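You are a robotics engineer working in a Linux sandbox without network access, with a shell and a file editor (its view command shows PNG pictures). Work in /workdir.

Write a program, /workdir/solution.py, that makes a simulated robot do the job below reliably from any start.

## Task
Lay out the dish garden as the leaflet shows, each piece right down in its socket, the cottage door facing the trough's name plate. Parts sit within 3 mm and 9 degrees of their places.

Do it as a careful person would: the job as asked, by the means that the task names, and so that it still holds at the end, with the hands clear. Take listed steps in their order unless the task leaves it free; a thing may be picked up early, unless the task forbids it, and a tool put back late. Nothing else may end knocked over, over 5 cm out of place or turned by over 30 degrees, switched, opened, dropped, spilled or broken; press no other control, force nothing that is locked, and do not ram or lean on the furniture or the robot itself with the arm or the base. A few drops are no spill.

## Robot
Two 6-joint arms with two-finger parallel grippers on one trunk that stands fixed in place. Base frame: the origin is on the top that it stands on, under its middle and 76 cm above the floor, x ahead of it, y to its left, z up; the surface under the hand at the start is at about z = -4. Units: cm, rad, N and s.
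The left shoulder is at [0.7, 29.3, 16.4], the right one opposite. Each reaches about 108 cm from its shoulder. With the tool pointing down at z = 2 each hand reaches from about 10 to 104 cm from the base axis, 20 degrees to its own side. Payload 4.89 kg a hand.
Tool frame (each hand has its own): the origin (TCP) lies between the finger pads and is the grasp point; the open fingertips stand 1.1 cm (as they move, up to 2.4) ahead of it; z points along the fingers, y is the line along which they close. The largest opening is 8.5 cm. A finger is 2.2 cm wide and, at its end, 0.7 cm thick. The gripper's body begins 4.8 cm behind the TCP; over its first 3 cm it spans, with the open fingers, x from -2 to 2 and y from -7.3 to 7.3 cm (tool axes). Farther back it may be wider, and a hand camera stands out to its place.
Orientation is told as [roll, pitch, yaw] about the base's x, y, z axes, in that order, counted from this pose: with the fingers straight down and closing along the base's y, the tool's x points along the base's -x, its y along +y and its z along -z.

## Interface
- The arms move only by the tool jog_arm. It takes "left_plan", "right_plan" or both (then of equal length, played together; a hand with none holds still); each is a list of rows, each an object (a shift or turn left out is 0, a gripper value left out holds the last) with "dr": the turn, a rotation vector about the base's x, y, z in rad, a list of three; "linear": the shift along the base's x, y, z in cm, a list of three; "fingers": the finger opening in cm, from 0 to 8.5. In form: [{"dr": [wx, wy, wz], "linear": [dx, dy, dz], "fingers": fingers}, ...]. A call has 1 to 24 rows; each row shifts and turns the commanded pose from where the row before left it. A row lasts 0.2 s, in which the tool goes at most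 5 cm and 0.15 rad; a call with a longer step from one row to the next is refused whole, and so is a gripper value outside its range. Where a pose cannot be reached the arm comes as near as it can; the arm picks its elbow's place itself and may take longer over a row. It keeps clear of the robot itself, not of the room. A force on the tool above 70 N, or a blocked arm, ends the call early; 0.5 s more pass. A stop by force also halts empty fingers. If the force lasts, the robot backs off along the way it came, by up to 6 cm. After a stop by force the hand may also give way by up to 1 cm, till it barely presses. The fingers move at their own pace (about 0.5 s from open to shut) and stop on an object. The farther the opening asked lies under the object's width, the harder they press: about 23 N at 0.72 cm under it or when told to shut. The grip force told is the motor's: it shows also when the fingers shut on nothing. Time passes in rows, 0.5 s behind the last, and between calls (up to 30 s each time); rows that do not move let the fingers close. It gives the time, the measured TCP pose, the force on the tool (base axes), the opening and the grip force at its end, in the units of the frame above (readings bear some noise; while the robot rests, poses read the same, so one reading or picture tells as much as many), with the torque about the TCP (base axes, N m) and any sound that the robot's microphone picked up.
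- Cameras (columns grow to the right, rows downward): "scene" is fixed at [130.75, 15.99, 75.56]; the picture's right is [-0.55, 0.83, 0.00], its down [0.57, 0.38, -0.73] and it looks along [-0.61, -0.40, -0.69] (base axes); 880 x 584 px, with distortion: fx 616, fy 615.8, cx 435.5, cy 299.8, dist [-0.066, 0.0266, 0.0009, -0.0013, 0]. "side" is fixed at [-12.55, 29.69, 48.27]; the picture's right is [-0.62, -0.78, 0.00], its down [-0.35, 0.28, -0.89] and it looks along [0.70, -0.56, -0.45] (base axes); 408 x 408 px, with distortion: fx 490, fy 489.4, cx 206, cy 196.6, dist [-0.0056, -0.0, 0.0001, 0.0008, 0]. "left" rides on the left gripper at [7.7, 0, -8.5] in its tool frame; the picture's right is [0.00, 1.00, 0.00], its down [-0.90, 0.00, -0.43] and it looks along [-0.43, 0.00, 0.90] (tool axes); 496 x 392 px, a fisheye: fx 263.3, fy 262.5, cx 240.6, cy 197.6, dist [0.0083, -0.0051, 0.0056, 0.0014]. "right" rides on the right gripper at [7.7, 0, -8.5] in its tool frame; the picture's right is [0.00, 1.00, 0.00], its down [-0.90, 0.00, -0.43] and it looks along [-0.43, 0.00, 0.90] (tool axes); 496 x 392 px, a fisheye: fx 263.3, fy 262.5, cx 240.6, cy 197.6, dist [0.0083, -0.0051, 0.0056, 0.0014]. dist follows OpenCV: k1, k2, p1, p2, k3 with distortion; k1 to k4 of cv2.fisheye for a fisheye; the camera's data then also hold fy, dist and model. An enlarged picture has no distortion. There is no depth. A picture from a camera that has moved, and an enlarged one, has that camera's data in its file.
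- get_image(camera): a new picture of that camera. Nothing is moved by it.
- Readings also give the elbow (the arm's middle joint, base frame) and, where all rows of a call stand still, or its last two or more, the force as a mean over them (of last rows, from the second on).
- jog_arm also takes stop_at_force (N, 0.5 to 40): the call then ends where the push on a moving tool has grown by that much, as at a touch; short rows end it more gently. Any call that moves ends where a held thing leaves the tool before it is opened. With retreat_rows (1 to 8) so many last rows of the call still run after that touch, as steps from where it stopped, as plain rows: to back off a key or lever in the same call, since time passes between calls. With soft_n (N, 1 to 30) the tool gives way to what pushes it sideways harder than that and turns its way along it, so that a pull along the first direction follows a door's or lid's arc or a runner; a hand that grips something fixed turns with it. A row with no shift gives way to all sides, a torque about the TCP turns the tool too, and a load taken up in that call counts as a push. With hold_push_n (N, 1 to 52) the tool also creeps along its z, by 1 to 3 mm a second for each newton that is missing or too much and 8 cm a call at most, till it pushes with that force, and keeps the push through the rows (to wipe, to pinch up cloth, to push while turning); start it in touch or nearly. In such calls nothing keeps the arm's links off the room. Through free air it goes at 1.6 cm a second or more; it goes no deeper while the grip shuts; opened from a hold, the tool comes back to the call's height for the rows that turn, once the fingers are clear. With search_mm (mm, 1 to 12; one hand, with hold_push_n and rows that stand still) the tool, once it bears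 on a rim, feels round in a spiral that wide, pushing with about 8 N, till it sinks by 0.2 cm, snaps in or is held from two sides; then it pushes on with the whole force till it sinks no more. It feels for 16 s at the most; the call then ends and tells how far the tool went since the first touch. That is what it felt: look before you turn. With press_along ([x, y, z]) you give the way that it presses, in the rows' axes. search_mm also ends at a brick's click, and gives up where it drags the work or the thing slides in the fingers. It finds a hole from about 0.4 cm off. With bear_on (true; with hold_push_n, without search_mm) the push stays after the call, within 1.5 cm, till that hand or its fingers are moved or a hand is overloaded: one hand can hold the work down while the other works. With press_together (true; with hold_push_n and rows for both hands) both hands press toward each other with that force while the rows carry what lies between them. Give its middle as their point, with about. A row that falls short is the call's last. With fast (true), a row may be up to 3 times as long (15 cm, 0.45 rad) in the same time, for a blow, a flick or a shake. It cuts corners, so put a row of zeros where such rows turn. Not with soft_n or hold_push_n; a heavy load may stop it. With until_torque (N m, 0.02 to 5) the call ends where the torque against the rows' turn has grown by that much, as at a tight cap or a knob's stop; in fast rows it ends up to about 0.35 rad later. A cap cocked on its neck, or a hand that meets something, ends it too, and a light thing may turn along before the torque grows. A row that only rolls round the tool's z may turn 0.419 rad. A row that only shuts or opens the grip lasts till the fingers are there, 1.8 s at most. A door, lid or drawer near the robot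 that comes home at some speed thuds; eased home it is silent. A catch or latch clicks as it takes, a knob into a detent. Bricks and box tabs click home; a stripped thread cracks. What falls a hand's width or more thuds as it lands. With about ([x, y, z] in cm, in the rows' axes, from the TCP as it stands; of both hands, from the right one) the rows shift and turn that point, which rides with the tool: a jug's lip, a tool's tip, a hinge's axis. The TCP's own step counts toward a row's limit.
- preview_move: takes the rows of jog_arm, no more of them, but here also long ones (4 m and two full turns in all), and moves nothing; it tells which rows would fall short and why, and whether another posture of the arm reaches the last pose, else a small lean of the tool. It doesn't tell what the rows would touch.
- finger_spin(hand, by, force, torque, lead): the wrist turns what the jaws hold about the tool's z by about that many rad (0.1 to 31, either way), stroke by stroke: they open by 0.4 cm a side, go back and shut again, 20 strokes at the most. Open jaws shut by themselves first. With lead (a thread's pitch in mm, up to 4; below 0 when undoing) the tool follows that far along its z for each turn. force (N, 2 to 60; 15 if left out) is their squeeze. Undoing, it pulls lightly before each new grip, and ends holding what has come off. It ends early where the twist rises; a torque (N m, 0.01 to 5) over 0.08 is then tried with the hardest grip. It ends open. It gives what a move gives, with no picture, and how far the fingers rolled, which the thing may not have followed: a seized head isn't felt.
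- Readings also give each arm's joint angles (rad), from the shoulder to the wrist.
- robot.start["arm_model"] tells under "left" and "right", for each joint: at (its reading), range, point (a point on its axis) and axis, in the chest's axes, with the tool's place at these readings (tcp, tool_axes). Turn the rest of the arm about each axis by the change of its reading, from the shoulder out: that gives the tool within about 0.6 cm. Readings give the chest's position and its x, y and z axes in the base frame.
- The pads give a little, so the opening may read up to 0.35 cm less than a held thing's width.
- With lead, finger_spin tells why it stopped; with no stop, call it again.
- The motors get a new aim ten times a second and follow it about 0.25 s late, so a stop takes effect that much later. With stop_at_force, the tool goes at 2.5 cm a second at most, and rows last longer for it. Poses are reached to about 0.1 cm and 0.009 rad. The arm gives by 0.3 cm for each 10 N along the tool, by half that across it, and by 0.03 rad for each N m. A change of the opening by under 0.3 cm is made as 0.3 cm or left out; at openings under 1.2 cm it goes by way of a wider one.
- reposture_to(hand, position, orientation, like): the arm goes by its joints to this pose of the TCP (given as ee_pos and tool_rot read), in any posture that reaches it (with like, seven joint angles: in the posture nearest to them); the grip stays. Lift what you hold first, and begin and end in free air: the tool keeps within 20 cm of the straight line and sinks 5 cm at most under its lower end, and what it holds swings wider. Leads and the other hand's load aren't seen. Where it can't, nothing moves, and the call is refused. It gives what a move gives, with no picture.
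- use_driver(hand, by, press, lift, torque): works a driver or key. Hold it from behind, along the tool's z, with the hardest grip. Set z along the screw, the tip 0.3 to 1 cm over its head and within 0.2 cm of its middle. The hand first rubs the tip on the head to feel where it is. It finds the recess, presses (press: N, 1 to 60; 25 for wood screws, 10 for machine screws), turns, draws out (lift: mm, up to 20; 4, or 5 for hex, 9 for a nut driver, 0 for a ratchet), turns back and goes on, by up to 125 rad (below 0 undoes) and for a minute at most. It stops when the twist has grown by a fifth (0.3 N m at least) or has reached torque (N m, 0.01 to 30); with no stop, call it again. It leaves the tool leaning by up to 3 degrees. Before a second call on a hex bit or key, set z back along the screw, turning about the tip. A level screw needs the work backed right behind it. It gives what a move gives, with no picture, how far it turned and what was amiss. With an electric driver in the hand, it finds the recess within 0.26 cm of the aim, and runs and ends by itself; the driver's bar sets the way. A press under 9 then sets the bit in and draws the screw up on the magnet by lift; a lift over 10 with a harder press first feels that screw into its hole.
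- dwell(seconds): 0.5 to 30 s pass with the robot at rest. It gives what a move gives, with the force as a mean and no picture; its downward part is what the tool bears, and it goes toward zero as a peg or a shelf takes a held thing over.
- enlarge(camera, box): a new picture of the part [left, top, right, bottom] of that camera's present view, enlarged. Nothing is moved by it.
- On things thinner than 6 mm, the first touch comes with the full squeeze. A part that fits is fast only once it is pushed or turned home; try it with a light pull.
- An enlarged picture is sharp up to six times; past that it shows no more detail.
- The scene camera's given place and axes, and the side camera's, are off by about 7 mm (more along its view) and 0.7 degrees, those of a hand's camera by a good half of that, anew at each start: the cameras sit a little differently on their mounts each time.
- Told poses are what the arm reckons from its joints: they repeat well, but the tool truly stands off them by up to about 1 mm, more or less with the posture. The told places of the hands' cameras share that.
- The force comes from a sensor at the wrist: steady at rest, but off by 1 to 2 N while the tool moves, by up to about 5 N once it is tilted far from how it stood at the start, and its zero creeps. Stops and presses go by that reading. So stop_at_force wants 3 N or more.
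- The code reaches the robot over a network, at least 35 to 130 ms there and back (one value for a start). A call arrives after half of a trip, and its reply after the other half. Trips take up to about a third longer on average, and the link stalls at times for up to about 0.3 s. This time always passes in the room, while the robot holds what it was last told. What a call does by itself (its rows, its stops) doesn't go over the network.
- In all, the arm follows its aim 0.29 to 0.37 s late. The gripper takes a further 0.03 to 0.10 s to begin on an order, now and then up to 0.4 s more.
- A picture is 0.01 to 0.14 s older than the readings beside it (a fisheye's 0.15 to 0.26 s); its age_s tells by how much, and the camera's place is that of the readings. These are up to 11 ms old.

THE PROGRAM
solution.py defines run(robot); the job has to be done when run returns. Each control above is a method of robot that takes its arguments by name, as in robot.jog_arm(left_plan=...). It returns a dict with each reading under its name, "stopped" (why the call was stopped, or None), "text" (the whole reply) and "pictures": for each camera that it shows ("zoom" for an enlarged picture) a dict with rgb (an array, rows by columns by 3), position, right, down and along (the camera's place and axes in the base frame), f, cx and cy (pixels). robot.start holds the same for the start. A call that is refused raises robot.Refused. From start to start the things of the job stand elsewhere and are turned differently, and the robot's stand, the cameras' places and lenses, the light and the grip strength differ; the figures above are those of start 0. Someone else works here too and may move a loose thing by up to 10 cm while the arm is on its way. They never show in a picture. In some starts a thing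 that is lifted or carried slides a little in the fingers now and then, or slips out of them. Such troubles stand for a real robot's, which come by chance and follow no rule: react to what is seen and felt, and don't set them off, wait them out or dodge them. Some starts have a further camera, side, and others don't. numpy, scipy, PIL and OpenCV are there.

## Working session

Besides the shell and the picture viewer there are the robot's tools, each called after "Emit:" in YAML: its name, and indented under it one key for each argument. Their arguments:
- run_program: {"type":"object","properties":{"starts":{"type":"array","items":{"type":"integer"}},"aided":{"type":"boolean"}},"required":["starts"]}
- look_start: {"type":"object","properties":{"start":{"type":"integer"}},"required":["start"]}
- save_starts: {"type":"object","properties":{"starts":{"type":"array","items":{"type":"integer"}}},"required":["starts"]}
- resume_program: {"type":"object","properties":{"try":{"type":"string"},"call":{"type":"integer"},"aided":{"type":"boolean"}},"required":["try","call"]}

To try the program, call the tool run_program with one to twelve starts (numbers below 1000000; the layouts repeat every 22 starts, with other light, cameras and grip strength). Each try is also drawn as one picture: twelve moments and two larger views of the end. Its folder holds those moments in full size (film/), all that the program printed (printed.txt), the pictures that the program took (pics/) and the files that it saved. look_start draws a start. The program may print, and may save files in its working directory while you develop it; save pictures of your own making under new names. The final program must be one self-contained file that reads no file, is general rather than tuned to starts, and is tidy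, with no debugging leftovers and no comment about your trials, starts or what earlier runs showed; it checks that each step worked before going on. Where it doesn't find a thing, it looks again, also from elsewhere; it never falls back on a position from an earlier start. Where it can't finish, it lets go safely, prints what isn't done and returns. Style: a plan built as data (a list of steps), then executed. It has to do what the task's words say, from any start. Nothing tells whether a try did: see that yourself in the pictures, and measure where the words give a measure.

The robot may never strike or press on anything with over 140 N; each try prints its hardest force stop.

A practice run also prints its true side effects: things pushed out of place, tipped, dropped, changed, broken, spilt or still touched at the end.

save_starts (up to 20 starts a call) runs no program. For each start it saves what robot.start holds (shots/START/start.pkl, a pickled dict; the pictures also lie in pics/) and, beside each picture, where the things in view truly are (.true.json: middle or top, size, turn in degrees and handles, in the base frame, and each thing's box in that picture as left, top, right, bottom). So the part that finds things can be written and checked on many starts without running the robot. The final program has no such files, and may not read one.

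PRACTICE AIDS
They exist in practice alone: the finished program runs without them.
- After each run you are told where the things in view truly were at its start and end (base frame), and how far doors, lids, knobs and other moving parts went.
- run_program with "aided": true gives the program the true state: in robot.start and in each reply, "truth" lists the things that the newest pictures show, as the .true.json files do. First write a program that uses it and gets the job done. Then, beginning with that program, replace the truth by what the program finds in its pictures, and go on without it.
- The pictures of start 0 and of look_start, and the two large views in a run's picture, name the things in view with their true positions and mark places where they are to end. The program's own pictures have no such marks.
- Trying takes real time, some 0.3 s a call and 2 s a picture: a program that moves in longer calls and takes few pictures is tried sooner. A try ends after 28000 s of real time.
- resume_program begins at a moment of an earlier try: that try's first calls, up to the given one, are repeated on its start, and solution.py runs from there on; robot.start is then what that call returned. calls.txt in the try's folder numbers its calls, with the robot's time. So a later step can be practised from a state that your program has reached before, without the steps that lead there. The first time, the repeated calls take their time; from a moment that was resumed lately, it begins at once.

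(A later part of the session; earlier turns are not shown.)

```bash
cd /workdir && cat src/d_paints.py src/e_shapes.py src/f_sight.py
```

```text
# ---------------------------------------------------------------- colours

SHADE_FLOOR = 4.0
BOARD_COLOUR = np.array([5.09, 0.20, -0.36])
NEUTRAL = np.array([0.02, -0.08])
# Log brightness, redness and blueness of each paint once the board has its own colour, then how
# far its strength and its hue stray. What "leaves" look like is left open.
PAINTS = {
    "wood": (4.7, 0.25, -0.41, 0.075, 0.04), "leaves": (4.0, 0.0, -0.5, 1.0, 1.0),
    "moss": (4.3, -0.19, -0.96, 0.25, 0.10), "ring": (5.3, 0.10, -0.28, 0.08, 0.05),
    "glaze": (4.5, -0.10, 0.05, 0.20, 0.15),
    "plaster": (5.1, 0.10, -0.20, 0.06, 0.03), "recess": (4.8, 0.11, -0.22, 0.05, 0.03),
    "white": (5.1, 0.11, -0.19, 0.07, 0.03), "stem": (4.8, 0.16, -0.24, 0.07, 0.025),
    "stone": (4.4, 0.09, -0.17, 0.065, 0.03), "slate": (4.2, 0.04, -0.17, 0.055, 0.03),
    "bore": (3.4, 0.07, -0.15, 0.08, 0.06), "blue": (4.25, -0.16, 0.29, 0.22, 0.12),
    "amber": (4.6, 0.26, -0.83, 0.16, 0.06), "panes": (4.3, 0.27, -0.85, 0.55, 0.08),
    "brick": (4.5, 0.79, -0.36, 0.11, 0.05), "flue": (3.65, 0.74, -0.28, 0.16, 0.06),
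    "clay": (4.65, 0.64, -0.54, 0.10, 0.05), "red": (4.15, 1.42, -0.33, 0.40, 0.15),
    "yellow": (4.45, 0.30, -1.95, 0.75, 0.10), "timber": (4.0, 0.48, -0.47, 0.11, 0.055),
    "water": (3.1, -0.28, 0.17, 0.25, 0.10), "deck": (4.6, 0.41, -0.52, 0.09, 0.035),
    "rail": (4.2, 0.96, -0.47, 0.22, 0.16), "soil": (3.55, 0.52, -0.55, 0.14, 0.07),
    "straw": (4.45, 0.48, -1.13, 0.18, 0.05), "lime": (3.95, -0.47, -1.23, 0.17, 0.10),
    "pink": (4.25, 0.84, 0.15, 0.13, 0.11), "teal": (4.2, -0.84, -0.11, 0.24, 0.08),
}
PAINT_NAMES = list(PAINTS)
PAINT_TABLE = np.array(list(PAINTS.values()), np.float32)
WOOD, LEAVES, NOTHING = 0, 1, -1
BRIGHTNESS_SPREAD = 0.5


def colours_of(rgb):
    """Log brightness, and how much more red and more blue there is than green."""
    red, green, blue = np.moveaxis(np.log(rgb + SHADE_FLOOR), -1, 0)
    return np.stack([(red + green + blue) / 3, red - green, blue - green], axis=-1)


def paint_density(colours, paints):
    """The density of these paints at these colours, and their highest density."""
    light, red, blue, strength, hue = np.moveaxis(PAINT_TABLE[paints], -1, 0)
    way = unit(np.stack([red, blue], axis=-1) - NEUTRAL).astype(np.float32)
    off_red, off_blue = colours[..., 1] - red, colours[..., 2] - blue
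    square = (((colours[..., 0] - light) / BRIGHTNESS_SPREAD) ** 2
              + ((off_red * way[..., 0] + off_blue * way[..., 1]) / strength) ** 2
              + ((off_blue * way[..., 0] - off_red * way[..., 1]) / hue) ** 2)
    return np.exp(-square / 2) / (strength * hue), 1 / (strength * hue)


def likeness(colours, paints):
    """From 0 to 1, how sure it is that these colours are these paints rather than wood or anything else."""
    density, peak = paint_density(colours, paints)
    rival = np.where(np.asarray(paints) == WOOD, 0, paint_density(colours, WOOD)[0])
    return density / (density + rival + 0.01 * peak)
# ---------------------------------------------------------------- shapes

Part = namedtuple("Part", "paint corners")


def lathe(paint, profile, at=(0, 0), sides=24):
    """A convex part turned about an upright axis; the profile lists (radius, z)."""
    angles = np.arange(sides) * 2 * np.pi / sides
    return Part(paint, np.array([[at[0] + r * np.cos(a), at[1] + r * np.sin(a), z] for r, z in profile for a in angles]))


def stack(paint, profile, at=(0, 0)):
    """A convex part through level rectangles; the profile lists (half length, half width, z)."""
    return Part(paint, np.array([[at[0] + i * x, at[1] + j * y, z] for x, y, z in profile for i in (-1, 1) for j in (-1, 1)]))


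def cuboid(paint, xs, ys, zs):
    return Part(paint, np.array([[x, y, z] for x in xs for y in ys for z in zs], float))


def arch(paint, half_span, ys, zs, rise, segments=6):
    """A bowed beam along x, as a row of convex parts; zs are its bottom and top at the ends."""
    xs = np.linspace(-half_span, half_span, segments + 1)
    return [Part(paint, np.array([[x, y, z + rise * (1 - (x / half_span) ** 2)] for x in ends for y in ys for z in zs]))
            for ends in zip(xs, xs[1:])]


class Shape:
    """A rigid thing made of painted convex parts."""

    def __init__(self, parts):
        self.parts = parts
        self.corners = np.vstack([part.corners for part in parts])
        planes, ends, faces, first = [], [], [], 0
        for part in parts:
            hull = ConvexHull(part.corners)
            planes.append(hull.equations[np.unique(hull.equations.round(4) + 0.0, axis=0, return_index=True)[1]])
            face, corner = np.nonzero(hull.neighbors > np.arange(len(hull.neighbors))[:, None])
            pair = np.stack([hull.equations[face], hull.equations[hull.neighbors[face, corner]]], axis=1)
            bent = np.sum(pair[:, 0, :3] * pair[:, 1, :3], axis=1) < 0.9999
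            ends.append(first + hull.simplices[face[:, None], (corner[:, None] + [1, 2]) % 3][bent])
            faces.append(pair[bent])
            first += len(part.corners)
        self.planes = np.vstack(planes).astype(np.float32)
        self.bounds = np.cumsum([0] + [len(group) for group in planes])
        self.ends, self.faces = np.vstack(ends), np.vstack(faces)
        self.sharp = np.sum(self.faces[:, 0, :3] * self.faces[:, 1, :3], axis=1) < np.cos(0.45)
        self.paints = np.array([PAINT_NAMES.index(part.paint) for part in parts] + [NOTHING])
        self.middle = (self.corners.min(0) + self.corners.max(0)) / 2
        self.radius = np.linalg.norm(self.corners - self.middle, axis=1).max()

    def cast(self, origin, rays, swell=0.0):
        """How far each ray goes till it meets the shape, and the part that it meets (-1 for none)."""
        slope = self.planes[:, :3] @ rays.T.astype(np.float32)
        slope[slope == 0] = 1e-9
        reach = (swell - self.planes[:, 3] - self.planes[:, :3] @ origin).astype(np.float32)[:, None] / slope
        enters, leaves = np.where(slope < 0, reach, 0), np.where(slope > 0, reach, np.inf)
        spans = list(zip(self.bounds, self.bounds[1:]))
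        enter = np.array([enters[a:b].max(0) for a, b in spans])
        enter[enter >= np.array([leaves[a:b].min(0) for a, b in spans])] = np.inf
        depth = enter.min(0)
        return depth, np.where(np.isfinite(depth), enter.argmin(0), -1)

    def normals(self, points, parts):
        """Outward normals at points on the surface of these parts."""
        heights = points @ self.planes[:, :3].T + self.planes[:, 3]
        index = np.arange(len(self.planes))
        own = (index >= self.bounds[parts, None]) & (index < self.bounds[parts + 1, None])
        return self.planes[np.where(own, heights, -np.inf).argmax(1), :3]

    def distance(self, points):
        """About the signed distance of points from the shape; never more than the true one."""
        heights = self.planes[:, :3] @ points.reshape(-1, 3).T.astype(np.float32) + self.planes[:, 3:]
        nearest = np.min([heights[a:b].max(0) for a, b in zip(self.bounds, self.bounds[1:])], axis=0)
        return nearest.reshape(points.shape[:-1])

    def outline(self, eye, spacing):
        """Points on the creases and contours that face the eye, and the directions of their edges."""
        facing = self.faces[..., :3] @ eye + self.faces[..., 3] > 0
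        ends = self.corners[self.ends[np.where(self.sharp, facing.any(1), facing[:, 0] != facing[:, 1])]]
        spans = ends[:, 1] - ends[:, 0]
        total = np.cumsum(np.linalg.norm(spans, axis=1))
        along = np.arange(spacing / 2, total[-1], spacing)
        which = np.searchsorted(total, along)
        return ends[which, 1] - (total[which] - along)[:, None] * unit(spans[which]), unit(spans[which])
# ---------------------------------------------------------------- pictures and fitting shapes to them

@dataclass
class Camera:
    """How a camera really sits on its mount, its colour cast, and how far (cm) its pictures may still be off."""
    name: str
    slack: float
    mount: np.ndarray = field(default_factory=lambda: np.eye(4))
    cast: np.ndarray = field(default_factory=lambda: np.zeros(3, np.float32))


@dataclass
class View:
    """An undistorted picture, with the place of its camera and the things that may hide others in it."""
    camera: Camera
    rgb: np.ndarray
    told: np.ndarray
    focal: float
    centre: np.ndarray
    blockers: list = field(default_factory=list)

    @classmethod
    def of(cls, camera, picture, blockers=()):
        axes = Rotation.from_matrix(np.column_stack([picture[key] for key in ("right", "down", "along")]))
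        return cls(camera, np.ascontiguousarray(picture["rgb"]), pose(picture["position"], axes.as_matrix()),
                   float(picture["f"]), np.array([picture["cx"], picture["cy"]], float) - 0.5, list(blockers))

    @property
    def eye(self):
        return self.told @ self.camera.mount

    def behind(self, blockers):
        return replace(self, blockers=self.blockers + list(blockers))

    def project(self, points):
        """Pixels and depths of points."""
        local = carry(inv(self.eye), points)
        depth = np.maximum(local[..., 2], 1e-3)
        return local[..., :2] / depth[..., None] * self.focal + self.centre, depth

    def rays(self, pixels):
        flat = (np.asarray(pixels, float) - self.centre) / self.focal
        return unit(np.concatenate([flat, np.ones(flat.shape[:-1] + (1,))], axis=-1)) @ self.eye[:3, :3].T

    def holds(self, pixels, border=2):
        return np.all((pixels > border) & (pixels < np.array(self.rgb.shape[1::-1]) - 1 - border), axis=-1)

    def sample(self, pixels, blur=0.0):
        """The picture at a grid of pixels, smoothed over about `blur` pixels."""
        size = 2 * int(blur / 2) + 1
        rgb = cv2.blur(self.rgb, (size, size)) if size > 1 else self.rgb
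        pixels = pixels.astype(np.float32)
        return cv2.remap(rgb, pixels[..., 0], pixels[..., 1], cv2.INTER_LINEAR,
                         borderMode=cv2.BORDER_REPLICATE).astype(np.float32)

    def colours(self, rgb):
        return colours_of(rgb) - self.camera.cast

    def open_range(self, points):
        """How far the view reaches toward each point before a blocker ends it; 0 outside the picture."""
        flat, eye = points.reshape(-1, 3), self.eye[:3, 3]
        ranges, rays = np.where(self.holds(self.project(flat)[0]), np.inf, 0), unit(flat - eye)
        for shape, frame in self.blockers:
            middle = carry(frame, shape.middle) - eye
            close = np.flatnonzero((ranges > 0) & (middle @ middle - (rays @ middle) ** 2 < (shape.radius + 0.3) ** 2))
            for batch in np.array_split(close, -(-len(close) // 4000)) if len(close) else ():
                depth, _ = shape.cast(carry(inv(frame), eye), rays[batch] @ frame[:3, :3], swell=0.06)
                ranges[batch] = np.minimum(ranges[batch], depth)
        return ranges.reshape(points.shape[:-1])

    def shows(self, points):
        return self.open_range(points) > np.linalg.norm(points - self.eye[:3, 3], axis=-1) - 0.2

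    def sharpness(self, point):
        """Pixels to a cm at a point."""
        return self.focal / self.project(point)[1]


Edges = namedtuple("Edges", "points pixels normals paints scale")
# An edge found in a picture is a plane through the camera, in which a point of the shape should lie.
Match = namedtuple("Match", "points normals heights weights")


def visible_edges(shape, frame, view, spacing):
    """Spots where the view should show an edge of the shape, with the paints on both sides."""
    eye = carry(inv(frame), view.eye[:3, 3])
    points, tangents = shape.outline(eye, spacing)
    ranges, rays = np.linalg.norm(points - eye, axis=1), unit(points - eye)
    across = np.cross(rays, tangents)
    keep = (np.linalg.norm(across, axis=1) > 0.25) & view.shows(carry(frame, points))
    keep[keep] = shape.cast(eye, rays[keep], swell=-0.02)[0] > ranges[keep] - 0.05
    points, tangents, across = points[keep], tangents[keep], unit(across[keep])
    sides = []
    for sign in (-1, 1):
        rays = unit(points + sign * 0.04 * across - eye)
        reach, parts = shape.cast(eye, rays)
        reach = np.minimum(reach, 1e3)
        sides.append((shape.paints[parts], reach, shape.normals(eye + reach[:, None] * rays, parts)))
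    (paint_a, reach_a, normal_a), (paint_b, reach_b, normal_b) = sides
    crease = (np.abs(reach_a - reach_b) > 0.5) | (np.sum(normal_a * normal_b, axis=1) < 0.85)
    real = ((paint_a != paint_b) | (paint_a != NOTHING) & crease) & (paint_a != LEAVES) & (paint_b != LEAVES)
    pixels, depths = view.project(carry(frame, points))
    normals = unit((view.project(carry(frame, points + 0.01 * tangents))[0] - pixels)[:, ::-1] * [1, -1])
    normals *= np.sign(np.sum(normals * (view.project(carry(frame, points + 0.01 * across))[0] - pixels), axis=1))[:, None]
    found = Edges(points, pixels, normals, np.column_stack([paint_a, paint_b]), view.focal / depths)
    return Edges(*(values[real] for values in found))


def fitting_paints(paints, before, after):
    """How well the colours on both sides of possible edges suit the paints expected there."""
    fit = 1.0
    for own, other, colours in ((paints[:, :1], paints[:, 1:], before), (paints[:, 1:], paints[:, :1], after)):
        like = likeness(colours, np.where(own == NOTHING, other, own))
        fit = fit * np.where(own == NOTHING, 1 - 0.6 * like, 0.2 + 0.8 * like)
    return fit


def match_edges(view, edges, reach):
    """Looks across each expected edge, up to `reach` cm each way, for a step between the right paints."""
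    count, side = 12, 3
    if not len(edges.points):
        return Match(edges.points, edges.points, np.zeros(0), np.zeros(0))
    step = np.maximum(reach * edges.scale / count, 0.8)
    offsets = np.arange(-count - side, count + side + 1) * step[:, None]
    lines = edges.pixels[:, None] + offsets[..., None] * edges.normals[:, None]
    along = np.maximum(0.035 * edges.scale, 1.0)[:, None] * edges.normals[:, ::-1] * [1, -1]
    rgb = sum(view.sample(lines + k * along[:, None]) for k in (-1, 0, 1)) / 3
    ahead, behind = rgb[:, side + 1:1 - side], rgb[:, side - 1:-1 - side]
    change = 2 * (ahead - behind) / (ahead + behind + 4 * SHADE_FLOOR)
    light = change.mean(-1, keepdims=True)
    strength = np.sqrt(light[..., 0] ** 2 + 3 * np.sum((change - light) ** 2, -1))
    colours = view.colours(rgb)
    score = strength / (strength + 0.15) * fitting_paints(edges.paints, colours[:, :-2 * side], colours[:, 2 * side:])
    score *= np.exp(-0.5 * (offsets[:, side:-side] / (0.8 * reach * edges.scale[:, None] + 1)) ** 2)
    peak = (strength[:, 1:-1] >= strength[:, :-2]) & (strength[:, 1:-1] >= strength[:, 2:])
    best = 1 + np.argmax(score[:, 1:-1] * peak, axis=1)
    rows = np.arange(len(best))
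    low, top, high = (strength[rows, best + k] for k in (-1, 0, 1))
    offset = (best - count + np.clip((high - low) / (2 * (2 * top - low - high) + 1e-6), -0.5, 0.5)) * step
    weights = np.clip(score[rows, best] * peak[rows, best - 1] / 0.3, 0, 1) * (top > 0.04)
    found = edges.pixels + offset[:, None] * edges.normals
    normals = unit(np.cross(view.rays(found - along), view.rays(found + along)))
    return Match(edges.points, normals, normals @ view.eye[:3, 3], weights)


def misses(match, frame, shift=0.0):
    """How far each spot lies from the edge matched to it."""
    return np.sum(match.normals * (carry(frame, match.points) + shift), axis=1) - match.heights


Fit = namedtuple("Fit", "frame shifts")
EDGE_SPACING, EDGE_NOISE = 0.2, 0.07


def refine(shape, fit, views, prior, reaches=(0.6, 0.35, 0.2, 0.12), slacks=None):
    """Moves a shape till its edges lie on those in the views, each of which may be off by its slack.

    `prior` gives, for a pose, a vector of how unlikely it is, in standard deviations.
    """
    frame, shifts = fit.frame, np.array(fit.shifts, float)
    slacks = np.repeat(slacks or [view.camera.slack for view in views], 3)
    size = 6 + 3 * len(views)
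    for reach in reaches:
        matches = [match_edges(view, visible_edges(shape, shifted(frame, shift), view, EDGE_SPACING), reach)
                   for view, shift in zip(views, shifts)]
        for _ in range(3):
            doubt = prior(frame)
            slopes = np.zeros((len(doubt), size))
            slopes[:, :6] = np.array([prior(nudged(frame, twist)) - doubt for twist in 1e-4 * np.eye(6)]).T / 1e-4
            normal = slopes.T @ slopes + np.diag(np.r_[np.full(6, 0.1), slacks ** -2.0])
            pull = slopes.T @ doubt + np.r_[np.zeros(6), shifts.ravel() / slacks ** 2]
            for index, match in enumerate(matches):
                miss = misses(match, frame, shifts[index])
                slopes = np.zeros((len(miss), size))
                slopes[:, :3] = slopes[:, 6 + 3 * index:9 + 3 * index] = match.normals
                slopes[:, 3:6] = np.cross(match.points @ frame[:3, :3].T, match.normals)
                weighted = slopes.T * match.weights / (1 + (3 * miss / reach) ** 2) / (EDGE_NOISE + reach / 4) ** 2
                normal, pull = normal + weighted @ slopes, pull + weighted @ miss
            step = -np.linalg.solve(normal, pull)
            frame, shifts = nudged(frame, step[:6]), shifts + step[6:].reshape(-1, 3)
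    return Fit(frame, shifts)


def near(frame, shift_spread, turn_spread, axes=np.eye(3), about=np.zeros(3)):
    """A prior: the pose is close to this one, with spreads along and round these axes at a point of its own."""
    def prior(other):
        shift = (carry(other, about) - carry(frame, about)) @ axes
        return np.r_[shift / shift_spread, turn_of(other[:3, :3] @ frame[:3, :3].T) @ axes / turn_spread]
    return prior


class Patch:
    """A small square of a view, taken across the line of sight to a spot."""

    def __init__(self, view, spot, half, cell):
        self.spot, self.cell, self.eye = spot, cell, view.eye[:3, 3]
        self.sight, self.range = unit(spot - self.eye), np.linalg.norm(spot - self.eye)
        right = unit(np.cross(view.eye[:3, 1], self.sight))
        self.axes = np.array([right, np.cross(self.sight, right)])
        points = self.grid(half)
        self.colours = view.colours(view.sample(view.project(points)[0], cell * view.sharpness(spot)))
        self.open_range = view.open_range(points)
        self.shown = np.float32(self.open_range > self.range - 2.0)
        self.maps = {}

    def grid(self, half):
        steps = np.arange(-int(half / self.cell), int(half / self.cell) + 1) * self.cell
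        return self.spot + np.stack(np.meshgrid(steps, steps), axis=-1) @ self.axes

    def cells(self, points):
        """Column and row offsets from the middle cell at which points are seen."""
        rays = points - self.eye
        return rays @ self.axes.T * (self.range / (rays @ self.sight))[..., None] / self.cell

    def like(self, paint):
        if paint not in self.maps:
            self.maps[paint] = np.float32(likeness(self.colours, paint))
        return self.maps[paint]

    def paints(self, shape, rotation):
        """The depths and paints that a shape would show with its middle at the spot."""
        rays = unit(self.grid(shape.radius + 0.5) - self.eye)
        depths, parts = shape.cast(shape.middle + (self.eye - self.spot) @ rotation, rays.reshape(-1, 3) @ rotation)
        return depths.reshape(rays.shape[:2]), shape.paints[parts].reshape(rays.shape[:2])

    def sketch(self, shape, rotation):
        """Those depths, and for each paint its cells and the ones just outside the shape beside them."""
        depths, paints = self.paints(shape, rotation)
        kernel = np.ones((2 * int(0.45 / self.cell) + 1,) * 2, np.uint8)
        outside = (cv2.dilate(np.uint8(paints == LEAVES), kernel, iterations=2) == 0) & (paints == NOTHING)
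        areas = {paint: paints == paint for paint in np.unique(paints[paints > LEAVES])}
        return depths, [(paint, own, (cv2.dilate(np.uint8(own), kernel) > 0) & outside) for paint, own in areas.items()]

    def scores(self, shape, rotation):
        """For each place of the shape's middle: how well its paints agree, and what share of it is in sight."""
        depths, areas = self.sketch(shape, rotation)
        inside = sum((own for _, own, _ in areas), np.zeros(depths.shape, np.float32))
        shown = cv2.matchTemplate(self.shown, inside, cv2.TM_CCORR)
        agreed = sum(cv2.matchTemplate(self.like(paint) * self.shown, np.float32(own) - around, cv2.TM_CCORR)
                     for paint, own, around in areas)
        return agreed / np.maximum(shown, 0.3 * inside.sum() + 1), shown / (inside.sum() + 1)


def agreement(shape, frame, view):
    """From 0 to 1, how well a view bears out the paints and edges of a shape; and how much that view counts."""
    middle = carry(frame, shape.middle)
    patch = Patch(view, middle, shape.radius + 0.5, 0.12)
    depths, areas = patch.sketch(shape, frame[:3, :3])
    shown, behind = patch.open_range > depths - 0.2, patch.open_range > patch.range + 1.0
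    seen = sum(np.sum(own & shown) for _, own, _ in areas)
    if seen < 20:
        return 0.0, 0.0
    paints = sum(patch.like(paint)[own & shown].sum() - 0.5 * patch.like(paint)[around & behind].sum()
                 for paint, own, around in areas) / seen
    match = match_edges(view, visible_edges(shape, frame, view, EDGE_SPACING), 0.15)
    close = match.weights * np.exp(-0.5 * (misses(match, frame) / (0.06 + 0.8 / view.sharpness(middle))) ** 2)
    share = seen / np.isfinite(depths).sum()
    return (max(paints, 0) + close.sum() / max(len(close), 1)) / 2, share * min(np.sqrt(view.sharpness(middle) / 40), 1)


def quality(shape, fit, views):
    """The agreement of all views together; it sinks where they hardly show the shape."""
    agreed, counts = np.array([agreement(shape, shifted(fit.frame, shift), view)
                               for view, shift in zip(views, fit.shifts)]).T
    strain = max(np.linalg.norm(shift) / view.camera.slack for view, shift in zip(views, fit.shifts))
    return agreed @ counts / max(counts.sum(), 0.3) - 0.02 * max(strain - 3, 0)
```

```bash
cd /workdir && cat src/g_kit.py src/h_bench.py
```

```text
# ---------------------------------------------------------------- the kit

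def peg(paint, radius, length, chamfer, at=(0, 0)):
    return lathe(paint, [(radius - chamfer, 0), (radius, 1.6 * chamfer), (radius, length)], at, 16)


def plug_parts(paint, crown):
    return [lathe("soil", [(0.96, 0), (1.2, 0.5)]), lathe(paint, [(1.2, 0.5), (1.2, 2.86)]),
            lathe("leaves", [(0.95, 2.86), *crown], sides=10)]


def toadstool_parts(paint):
    return [peg("stem", 0.35, 1.15, 0.1), lathe("stem", [(0.55, 1.15), (0.45, 2.6)], sides=16),
            lathe(paint, [(1.15, 2.6), (1.25, 3.1), (1.15, 3.5), (0.88, 3.87), (0.45, 4.12), (0.1, 4.19)])]


PARTS = {
    "echeveria": plug_parts("teal", [(1.3, 3.4), (1.2, 4.2), (0.4, 5.0)]),
    "nerve plant": plug_parts("pink", [(1.5, 3.3), (1.4, 4.3), (0.6, 4.8)]),
    "fern": plug_parts("lime", [(1.3, 3.8), (1.2, 5.0), (0.6, 5.5)]),
    "cottage": [
        stack("stone", [(2.05, 1.55, 0), (2.3, 1.8, 0.3), (2.3, 1.8, 1.05)]),
        stack("plaster", [(2.3, 1.8, 1.05), (2.3, 1.8, 4.2)]), stack("recess", [(1.46, 0.96, 4.1), (1.46, 0.96, 4.205)]),
        cuboid("blue", (0.5, 1.6), (1.7, 1.82), (1.07, 3.23)), cuboid("amber", (-1.72, -0.31), (1.7, 1.82), (2.0, 3.23))],
    "cottage roof": [
        stack("brick", [(1.25, 0.75, 0), (1.4, 0.9, 0.2), (1.4, 0.9, 0.7)]),
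        stack("brick", [(2.7, 2.2, 0.7), (2.7, 2.2, 1.5), (2.7, 0, 3.3)]),
        stack("flue", [(0.55, 0.55, 2.75), (0.55, 0.55, 2.856), (0.55, 0, 3.306)], (-1.2, 0))],
    "chimney": [
        stack("stone", [(0.38, 0.38, 0), (0.5, 0.5, 0.2), (0.5, 0.5, 2.0)]), stack("stone", [(0.7, 0.7, 2.0), (0.7, 0.7, 3.4)]),
        lathe("clay", [(0.4, 3.4), (0.4, 3.5)], sides=12)],
    "beehive": [
        peg("soil", 0.5, 1.17, 0.15), lathe("straw", [(1.3, 1.17), (1.25, 1.96), (1.09, 2.76), (0.81, 3.46), (0.37, 4.1)])],
    "bridge": [
        peg("soil", 0.3, 1.7, 0.09, (-2.4, 0)), peg("soil", 0.3, 1.7, 0.09, (2.4, 0)),
        *arch("deck", 3.1, (-0.97, 0.97), (1.4, 1.9), 0.8),
        *arch("rail", 3.1, (0.97, 1.21), (1.4, 3.0), 0.8), *arch("rail", 3.1, (-1.21, -0.97), (1.4, 3.0), 0.8)],
    "well": [
        stack("stone", [(1.1, 1.1, 0), (1.3, 1.3, 0.25), (1.3, 1.3, 0.9)]), lathe("stone", [(1.29, 0.9), (1.29, 2.4)]),
        lathe("water", [(0.9, 2.3), (0.9, 2.405)], sides=16),
        *[stack("timber", [(0.19, 0.19, 2.4), (0.19, 0.19, 4.0)], (x, 0)) for x in (-1.03, 1.03)],
        stack("timber", [(1.5, 1.3, 4.0), (1.5, 1.3, 4.1), (1.5, 0, 5.3)])],
    "yellow toadstool": toadstool_parts("yellow"),
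    "red toadstool": toadstool_parts("red"),
    "fence": [
        *[lathe("white", [(0.3, 0), (0.3, 4.0)], (x, 0), 16) for x in (-2, 2)],
        *[stack("white", [(0.25, 0.22, 1.52), (0.25, 0.22, 3.74)], (x, 0)) for x in (-1.2, -0.4, 0.4, 1.2)],
        *[stack("white", [(2, 0.12, z - 0.17), (2, 0.12, z + 0.17)]) for z in (2.0, 3.1)]],
    "lantern post": [
        peg("stone", 0.5, 1.2, 0.16), lathe("stone", [(1.2, 1.2), (1.2, 1.73), (0.6, 2.12)]),
        lathe("stone", [(0.6, 2.12), (0.6, 3.6)], sides=16), lathe("stone", [(0.35, 3.6), (0.35, 4.1), (0.24, 4.3)], sides=16)],
    "firebox": [
        lathe("stone", [(1.15, 0), (1.15, 1.8)]), lathe("panes", [(1.16, 0.46), (1.16, 1.4)]),
        lathe("stone", [(0.35, 1.8), (0.35, 2.2), (0.24, 2.4)], sides=16), lathe("bore", [(0.43, -0.005), (0.43, 0.1)], sides=16)],
    "lantern roof": [
        lathe("slate", [(1.7, 0), (1.7, 0.8), (0.48, 1.62)]), lathe("slate", [(0.48, 1.62), (0.3, 2.2)], sides=16)],
}


# Two faces by which a piece can be pinched: the yaw of the closing line from the piece's y, the width
# between them, their half length and heights, and the opening that passes all that is above them.
Pinch = namedtuple("Pinch", "yaw width half zs span")
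PLUG_PINCHES = [Pinch(0, 2.4, 0, (0.5, 2.86), 4.2)]
CAP_PINCHES = [Pinch(0, 2.5, 0, (2.8, 3.3), 3.5)]
PINCHES = {
    "echeveria": PLUG_PINCHES, "nerve plant": PLUG_PINCHES, "fern": PLUG_PINCHES,
    "cottage": [Pinch(yaw, 3.6, 2.3, (0.3, 4.2), 4.7) for yaw in (0, 180)]
    + [Pinch(yaw, 4.6, 1.8, (0.3, 4.2), 5.7) for yaw in (90, 270)],
    "cottage roof": [Pinch(yaw, 4.4, 2.7, (0.7, 1.5), 5.5) for yaw in (0, 180)]
    + [Pinch(yaw, 5.4, 1.3, (0.7, 2.3), 6.5) for yaw in (90, 270)],
    "chimney": [Pinch(0, 1.4, 0.7, (2.0, 3.4), 2.5)],
    "beehive": [Pinch(0, 2.6, 0, (1.17, 1.96), 3.6)],
    "bridge": [Pinch(0, 2.42, 1.5, (2.2, 3.6), 3.5), Pinch(90, 6.2, 1.1, (1.4, 3.0), 7.3)],
    "well": [Pinch(0, 2.6, 0, (0.9, 4.1), 3.7), Pinch(90, 3.0, 0.6, (4.0, 4.7), 4.1)],
    "yellow toadstool": CAP_PINCHES, "red toadstool": CAP_PINCHES,
    "fence": [Pinch(0, 0.44, 1.4, (1.5, 3.7), 2.0), Pinch(90, 4.6, 0, (0, 4.0), 5.6)],
    "lantern post": [Pinch(0, 1.2, 0, (2.12, 3.6), 2.3), Pinch(0, 2.4, 0, (1.2, 1.73), 3.4)],
    "firebox": [Pinch(0, 2.3, 0, (0, 1.8), 3.3)],
    "lantern roof": [Pinch(0, 3.4, 0, (0, 0.8), 4.4)],
}
PAD_HALF, PAD_LENGTH = 1.1, 3.75
Holds = namedtuple("Holds", "pinch tools costs")


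def holds_of(body, pinch):
    """Tool poses, in the piece's frame, in which the pads take that pinch, each with a cost for being infirm."""
    tip, middle = fingertip(pinch.width), np.array([0, 0, np.mean(pinch.zs)])
    axes = spin(np.outer(np.arange(-170, 181, 10) * DEG, Y)) @ TOOL_DOWN
    on_pad = np.array([[x, 0, tip - bite] for x in (-0.6, 0, 0.6) for bite in (-0.4, 0, 0.25, 0.55, 0.9, 1.4)])
    tools = (pose(middle, axes)[:, None] @ pose(-on_pad)).reshape(-1, 4, 4)
    face = np.array([[x, 0, z] for x in np.linspace(-pinch.half, pinch.half, 15) for z in np.linspace(*pinch.zs, 15)])
    x, _, z = np.moveaxis(carry(inv(tools), face), -1, 0)
    inside = np.clip(np.minimum(PAD_HALF - np.abs(x), PAD_LENGTH / 2 - np.abs(z - tip + PAD_LENGTH / 2)), 0, 0.6)
    cover = inside.sum(1) + 1e-9
    costs = 1 - cover / cover.max() + 0.4 * np.abs(inside @ face[:, 0]) / cover + 2 * (0.6 - inside.max(1))
    tools = pose(rotation=spin(pinch.yaw * DEG * Z)) @ tools
    balls = np.vstack([hand_balls(pinch.width + 0.15)] + [
        chain([x, y, tip + 0.2, 0], [x, y, tip - PAD_LENGTH, 0], 9)
        for x in np.linspace(-1.3, 1.3, 7) for y in np.array([-1, 1]) * (pinch.width / 2 + 0.09)])
    tools, costs = tools[inside.max(1) > 0.3], costs[inside.max(1) > 0.3]
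    free = np.array([np.all(body.distance(carry(tool, balls[:, :3])) > balls[:, 3]) for tool in tools])
    return Holds(pinch, tools[free], costs[free])


def bulk_of(corners):
    """An upright drum or block round these corners, whichever is smaller."""
    low, high = corners.min(0), corners.max(0)
    middle = (low + high)[:2] / 2
    radius = np.linalg.norm(corners[:, :2] - middle, axis=1).max()
    if np.pi * radius ** 2 < np.prod((high - low)[:2]):
        return drum(radius, (low[2], high[2]), middle)
    return block(*zip(low, high))


class Kind:
    """A sort of piece: its shape, how often it repeats round its upright axis (0: round), and its telltale paint."""

    def __init__(self, name, repeats, mark):
        self.name, self.repeats, self.mark = name, repeats, PAINT_NAMES.index(mark)
        parts = PARTS[name]
        self.shape = Shape(parts)
        self.body = Shape([part for part in parts if part.paint != "leaves"])
        self.bulk = [bulk_of(part.corners) for part in parts] if len(parts) < 7 else [bulk_of(self.shape.corners)]
        self.same = pose(rotation=spin(np.outer(np.linspace(0, 2 * np.pi, repeats or 24, endpoint=False), Z)))

    @cached_property
    def holds(self):
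        return [holds_of(self.body, pinch) for pinch in PINCHES[self.name]]

    def yaws(self, step):
        return np.arange(0, 360 / self.repeats, step) * DEG if self.repeats else np.zeros(1)

    def upright(self):
        return spin(np.outer(self.yaws(15), Z))

    def look_alikes(self):
        """Turns about its middle after which the piece may look much the same."""
        turns = [np.pi * X] + [np.pi / 2 * Z, np.pi * Y] * (self.repeats in (1, 2))
        return [pose(self.shape.middle, spin(turn)) @ pose(-self.shape.middle) for turn in turns]

    def tumbled(self):
        """Rotations that cover all the ways in which the piece can lie."""
        leans = [spin(heading * Z) @ spin(tilt * DEG * Y) for tilt in (25, 50, 70, 90, 110, 135, 160, 180)
                 for heading in np.linspace(0, 2 * np.pi, int(1.5 + 15 * np.sin(tilt * DEG)), endpoint=False)]
        return (np.array(leans)[:, None] @ spin(np.outer(self.yaws(30), Z))).reshape(-1, 3, 3)


class Lump:
    """Stands in for a piece that is to be pinched just anyhow, between level jaws."""

    def __init__(self, width, height, span):
        self.shape = self.body = Shape([lathe("wood", [(width / 2, 0), (width / 2, height)])])
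        self.same = pose(rotation=spin(np.outer(np.arange(0, 360, 15) * DEG, Z)))
        self.holds = [holds_of(self.body, Pinch(0, width, 0, (0.35 * height, 0.55 * height), span))]


KINDS = {kind.name: kind for kind in (
    Kind("echeveria", 0, "teal"), Kind("nerve plant", 0, "pink"), Kind("fern", 0, "lime"),
    Kind("cottage", 1, "plaster"), Kind("cottage roof", 1, "brick"), Kind("chimney", 4, "stone"),
    Kind("beehive", 0, "straw"), Kind("bridge", 2, "rail"), Kind("well", 2, "stone"),
    Kind("yellow toadstool", 0, "yellow"), Kind("red toadstool", 0, "red"), Kind("fence", 2, "white"),
    Kind("lantern post", 0, "stone"), Kind("firebox", 0, "stone"), Kind("lantern roof", 0, "slate"),
)}
# ---------------------------------------------------------------- the trough, its board, and what hides them

ROUND_SOCKETS = [(-10.8, -5.6, 1.2), (-6.0, -5.5, 1.2), (2.0, -5.5, 1.2), (-10.6, 0.0, 0.5), (-5.2, 1.2, 0.3),
                 (-0.4, 1.2, 0.3), (11.0, 1.4, 0.35), (-10.1, 5.8, 0.5), (-5.6, 6.2, 0.35),
                 (1.8, 6.6, 0.3), (5.8, 6.6, 0.3), (8.0, 6.6, 0.3), (12.0, 6.6, 0.3)]
SQUARE_SOCKETS = [(8.7, -4.5, 2.31, 1.81), (4.7, 1.7, 1.31, 1.31)]
RING_Z, RING_WIDTH = 0.665, 0.383
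# The blocks on the board that the kit came in: middle, half sizes and top.
HOLDERS = [(-47.25, -12.5, 1.15, 1.15, -1.8), (-39.25, -12.5, 2.0, 2.0, -2.0), (-47.25, 1.9, 3.25, 0.86, -1.8),
           (-39.25, 1.9, 2.86, 0.86, -1.8), (-39.25, -5.2, 2.86, 0.86, -1.8), (-39.25, 9.0, 1.85, 1.85, -2.0),
           (-31.25, 9.0, 0.97, 0.97, -1.8), (-31.25, 1.9, 1.15, 1.15, -1.8), (-31.25, -5.2, 0.97, 0.97, -1.8),
           (20.8, 9.0, 1.15, 1.15, -1.8), (20.8, -5.2, 1.85, 1.85, -2.0), (20.8, -12.5, 1.85, 1.85, -2.0)]
BENCH = [block(TABLE_X, TABLE_Y, (-80, TABLE_Z)), block(BOARD_X, BOARD_Y, (-9, BOARD_Z)),
         block(TROUGH_X, TROUGH_Y, (-9, MOSS_Z)),
         *[block((x - 0.35, x + 0.35), TROUGH_Y, (-9, TROUGH_TOP)) for x in (-13.55, 13.55)],
         *[block(TROUGH_X, (y - 0.35, y + 0.35), (-9, TROUGH_TOP)) for y in (-9.05, 9.05)],
         *[block((x - a, x + a), (y - b, y + b), (-9, top)) for x, y, a, b, top in HOLDERS]]


def ring_parts():
    parts = []
    for paint, grown, zs in (("ring", RING_WIDTH, (RING_Z - 0.004, RING_Z)), ("moss", 0, (RING_Z - 0.002, RING_Z + 0.002))):
        parts += [lathe(paint, [(r + grown, z) for z in zs], (x, y), 16 if r < 1 else 24) for x, y, r in ROUND_SOCKETS]
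        parts += [stack(paint, [(a + grown, b + grown, z) for z in zs], (x, y)) for x, y, a, b in SQUARE_SOCKETS]
    return parts


def shape_of(solids):
    signs = np.array([[i, j, k] for i in (-1, 1) for j in (-1, 1) for k in (-1, 1)])
    return Shape([Part("wood", carry(solid.frame, signs * solid.half)) for solid in solids])


def hull_of(balls):
    ways = unit([[i, j, k] for i in (-1, 0, 1) for j in (-1, 0, 1) for k in (-1, 0, 1) if (i + j + k) % 2])
    return Part("wood", (balls[:, None, :3] + 1.15 * balls[:, None, 3:] * ways).reshape(-1, 3))


RINGS = Shape(ring_parts())
BOARD = Shape([cuboid("wood", BOARD_X, BOARD_Y, (TABLE_Z, BOARD_Z))])
SCREENS = [shape_of(BENCH[1:]), shape_of([FURNITURE[name] for name in ("leaflet", "counter")])]
IMPASSABLE = BENCH[:3] + [FURNITURE[name] for name in ("leaflet", "leaflet stand", "wall", "counter", "robot's table")]
LINK_SHAPES = [Shape([hull_of(balls[k:k + 4]) for k in range(0, len(balls) - 1, 3)]) for balls in LINK_BALLS]


@lru_cache(maxsize=None)
def finger_shape(opening):
    face, tip = opening / 2, fingertip(opening)
    finger = [cuboid("wood", (-1.15, 1.15), (face, face + 0.8), (tip - 3.8, tip)),
              stack("wood", [(0.8, 0.35, tip - 0.4), (0.9, 0.75, tip - 1.6), (0.9, 0.75, tip - 4)], (0, face + 0.8)),
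              hull_of(finger_balls(opening)[38:54])]
    return Shape(finger + [Part("wood", part.corners * [1, -1, 1]) for part in finger])


def arm_blockers(side, q, tool, opening, own_camera):
    """The shapes of an arm; for the camera that rides on it, only its fingers matter."""
    fingers = [(finger_shape(round(opening, 1)), tool)]
    if own_camera:
        return fingers
    links = [(shape, MIRROR[side] @ frame[0]) for shape, frame in zip(LINK_SHAPES, link_frames(q))]
    return fingers + links + [(HAND_SHAPE, tool)]


HAND_SHAPE = Shape([hull_of(BODY_BALLS)])


def within(points, xs, ys, border=0.0):
    return ((np.abs(points[..., 0] - np.mean(xs)) < np.ptp(xs) / 2 + border)
            & (np.abs(points[..., 1] - np.mean(ys)) < np.ptp(ys) / 2 + border))


def ground_under(trough, points):
    """The height of the table, the board or the moss under points."""
    local = carry(inv(trough), points)
    return np.select([within(local, TROUGH_X, TROUGH_Y), within(local, BOARD_X, BOARD_Y)], [MOSS_Z, BOARD_Z], TABLE_Z)


def level_grid(xs, ys, z, cell):
    x, y = np.meshgrid(np.arange(xs[0], xs[1] + 1e-6, cell), np.arange(ys[0], ys[1] + 1e-6, cell))
    return np.stack([x, y, np.full(x.shape, z)], axis=-1)


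def moss_pattern(points):
    """Where, among level points of the trough's frame, moss is to be seen."""
    sockets = [drum(r, (-9, 9), (x, y)) for x, y, r in ROUND_SOCKETS]
    sockets += [block((x - a, x + a), (y - b, y + b), (-9, 9)) for x, y, a, b in SQUARE_SOCKETS]
    rings = np.abs(distance_to(sockets, points, 1.0) - RING_WIDTH / 2) < 0.3
    stream = np.abs(points[..., 0] + 2.8) < 0.8
    return np.float32(within(points, (-13.2, 13.2), (-8.7, 8.7)) & ~rings & ~stream)


def spot_trough(view, middle, span, yaws, cell):
    """The trough's pose that suits a view best within `span` of `middle`, and how well it does."""
    half = 18.0
    points = level_grid(*((at - span - half, at + span + half) for at in middle[:2]), RING_Z, cell)
    pixels = view.project(points)[0]
    moss = likeness(view.colours(view.sample(pixels, cell * view.sharpness(middle))), PAINT_NAMES.index("moss"))
    moss = np.float32(moss * view.holds(pixels))
    square = level_grid((-half, half), (-half, half), 0, cell)
    best = (-1.0, None)
    for yaw in yaws:
        pattern = moss_pattern(square @ spin(yaw * Z))
        scores = cv2.matchTemplate(moss, pattern, cv2.TM_CCOEFF) / (pattern.var() * pattern.size)
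        _, score, _, (column, row) = cv2.minMaxLoc(scores)
        if score > best[0]:
            best = (score, pose([*(points[row, column, :2] + half), 0], spin(yaw * Z)))
    return best


def yaw_of(frame):
    return np.arctan2(frame[1, 0], frame[0, 0])


def find_trough(view):
    """The trough's pose in a wide view of the table, or None."""
    _, rough = spot_trough(view, np.array([60.0, 0, 0]), 55, np.arange(0, 180, 5) * DEG, 0.5)
    yaws = yaw_of(rough) + (np.arange(-4, 5) + [[0], [180]]).ravel() * DEG
    score, frame = spot_trough(view, rough[:3, 3], 3, yaws, 0.2)
    return frame if score > 0.4 else None


def calibrate(trough, views):
    """Sets the mounts and colour casts of the views' cameras by the rings on the moss; gives the trough's pose."""
    cameras = list({view.camera.name: view.camera for view in views}.values())
    owners = [[camera.name for camera in cameras].index(view.camera.name) for view in views]
    spreads = np.r_[3.0, 3.0, 0.02, np.concatenate([MOUNT_SPREADS[camera.name == "scene"] for camera in cameras]),
                    np.full(3 * len(views), 0.04)]
    seen = []
    for view in views:
        rough = spot_trough(view, trough[:3, 3], 3.5, yaw_of(trough) + np.arange(-1, 2) * DEG, 0.15)[1]
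        fit = refine(RINGS, Fit(rough, [np.zeros(3)]), [view], near(rough, 0.7, 0.02), (0.4, 0.2))
        match = match_edges(view, visible_edges(RINGS, fit.frame, view, 0.4), 0.1)
        trust = np.abs(misses(match, fit.frame, fit.shifts[0])) < 0.1
        seen.append((match._replace(weights=match.weights * trust), view.eye))

    def unpack(values):
        mounts = values[3:3 + 6 * len(cameras)].reshape(-1, 6)
        return (nudged(trough, np.r_[values[:2], 0, 0, 0, values[2]]), pose(mounts[:, :3], spin(mounts[:, 3:])),
                values[3 + mounts.size:].reshape(-1, 3))

    def residuals(scaled):
        frame, mounts, shifts = unpack(scaled * spreads)
        return np.concatenate([scaled] + [
            misses(match, eye @ inv(view.told @ mounts[owner]) @ shifted(frame, shift)) * match.weights / EDGE_NOISE
            for view, owner, shift, (match, eye) in zip(views, owners, shifts, seen)])

    trough, mounts, _ = unpack(least_squares(residuals, np.zeros(len(spreads)), max_nfev=8).x * spreads)
    board = carry(trough, np.vstack([level_grid((-25, 24), (11, 15), BOARD_Z, 0.5).reshape(-1, 3),
                                     level_grid((-22, -16), (-14, 11), BOARD_Z, 0.5).reshape(-1, 3)]))
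    for camera, mount in zip(cameras, mounts):
        camera.mount = mount
        samples = np.vstack([view.sample(view.project(board)[0][None])[0][view.shows(board)]
                             for view in views if view.camera is camera])
        if len(samples) > 50:
            camera.cast = np.float32(np.median(colours_of(samples), axis=0) - BOARD_COLOUR)
    return trough


MOUNT_SPREADS = {False: [0.3, 0.3, 0.6, 0.006, 0.006, 0.006], True: [0.6, 0.6, 1.0, 0.012, 0.012, 0.012]}
```

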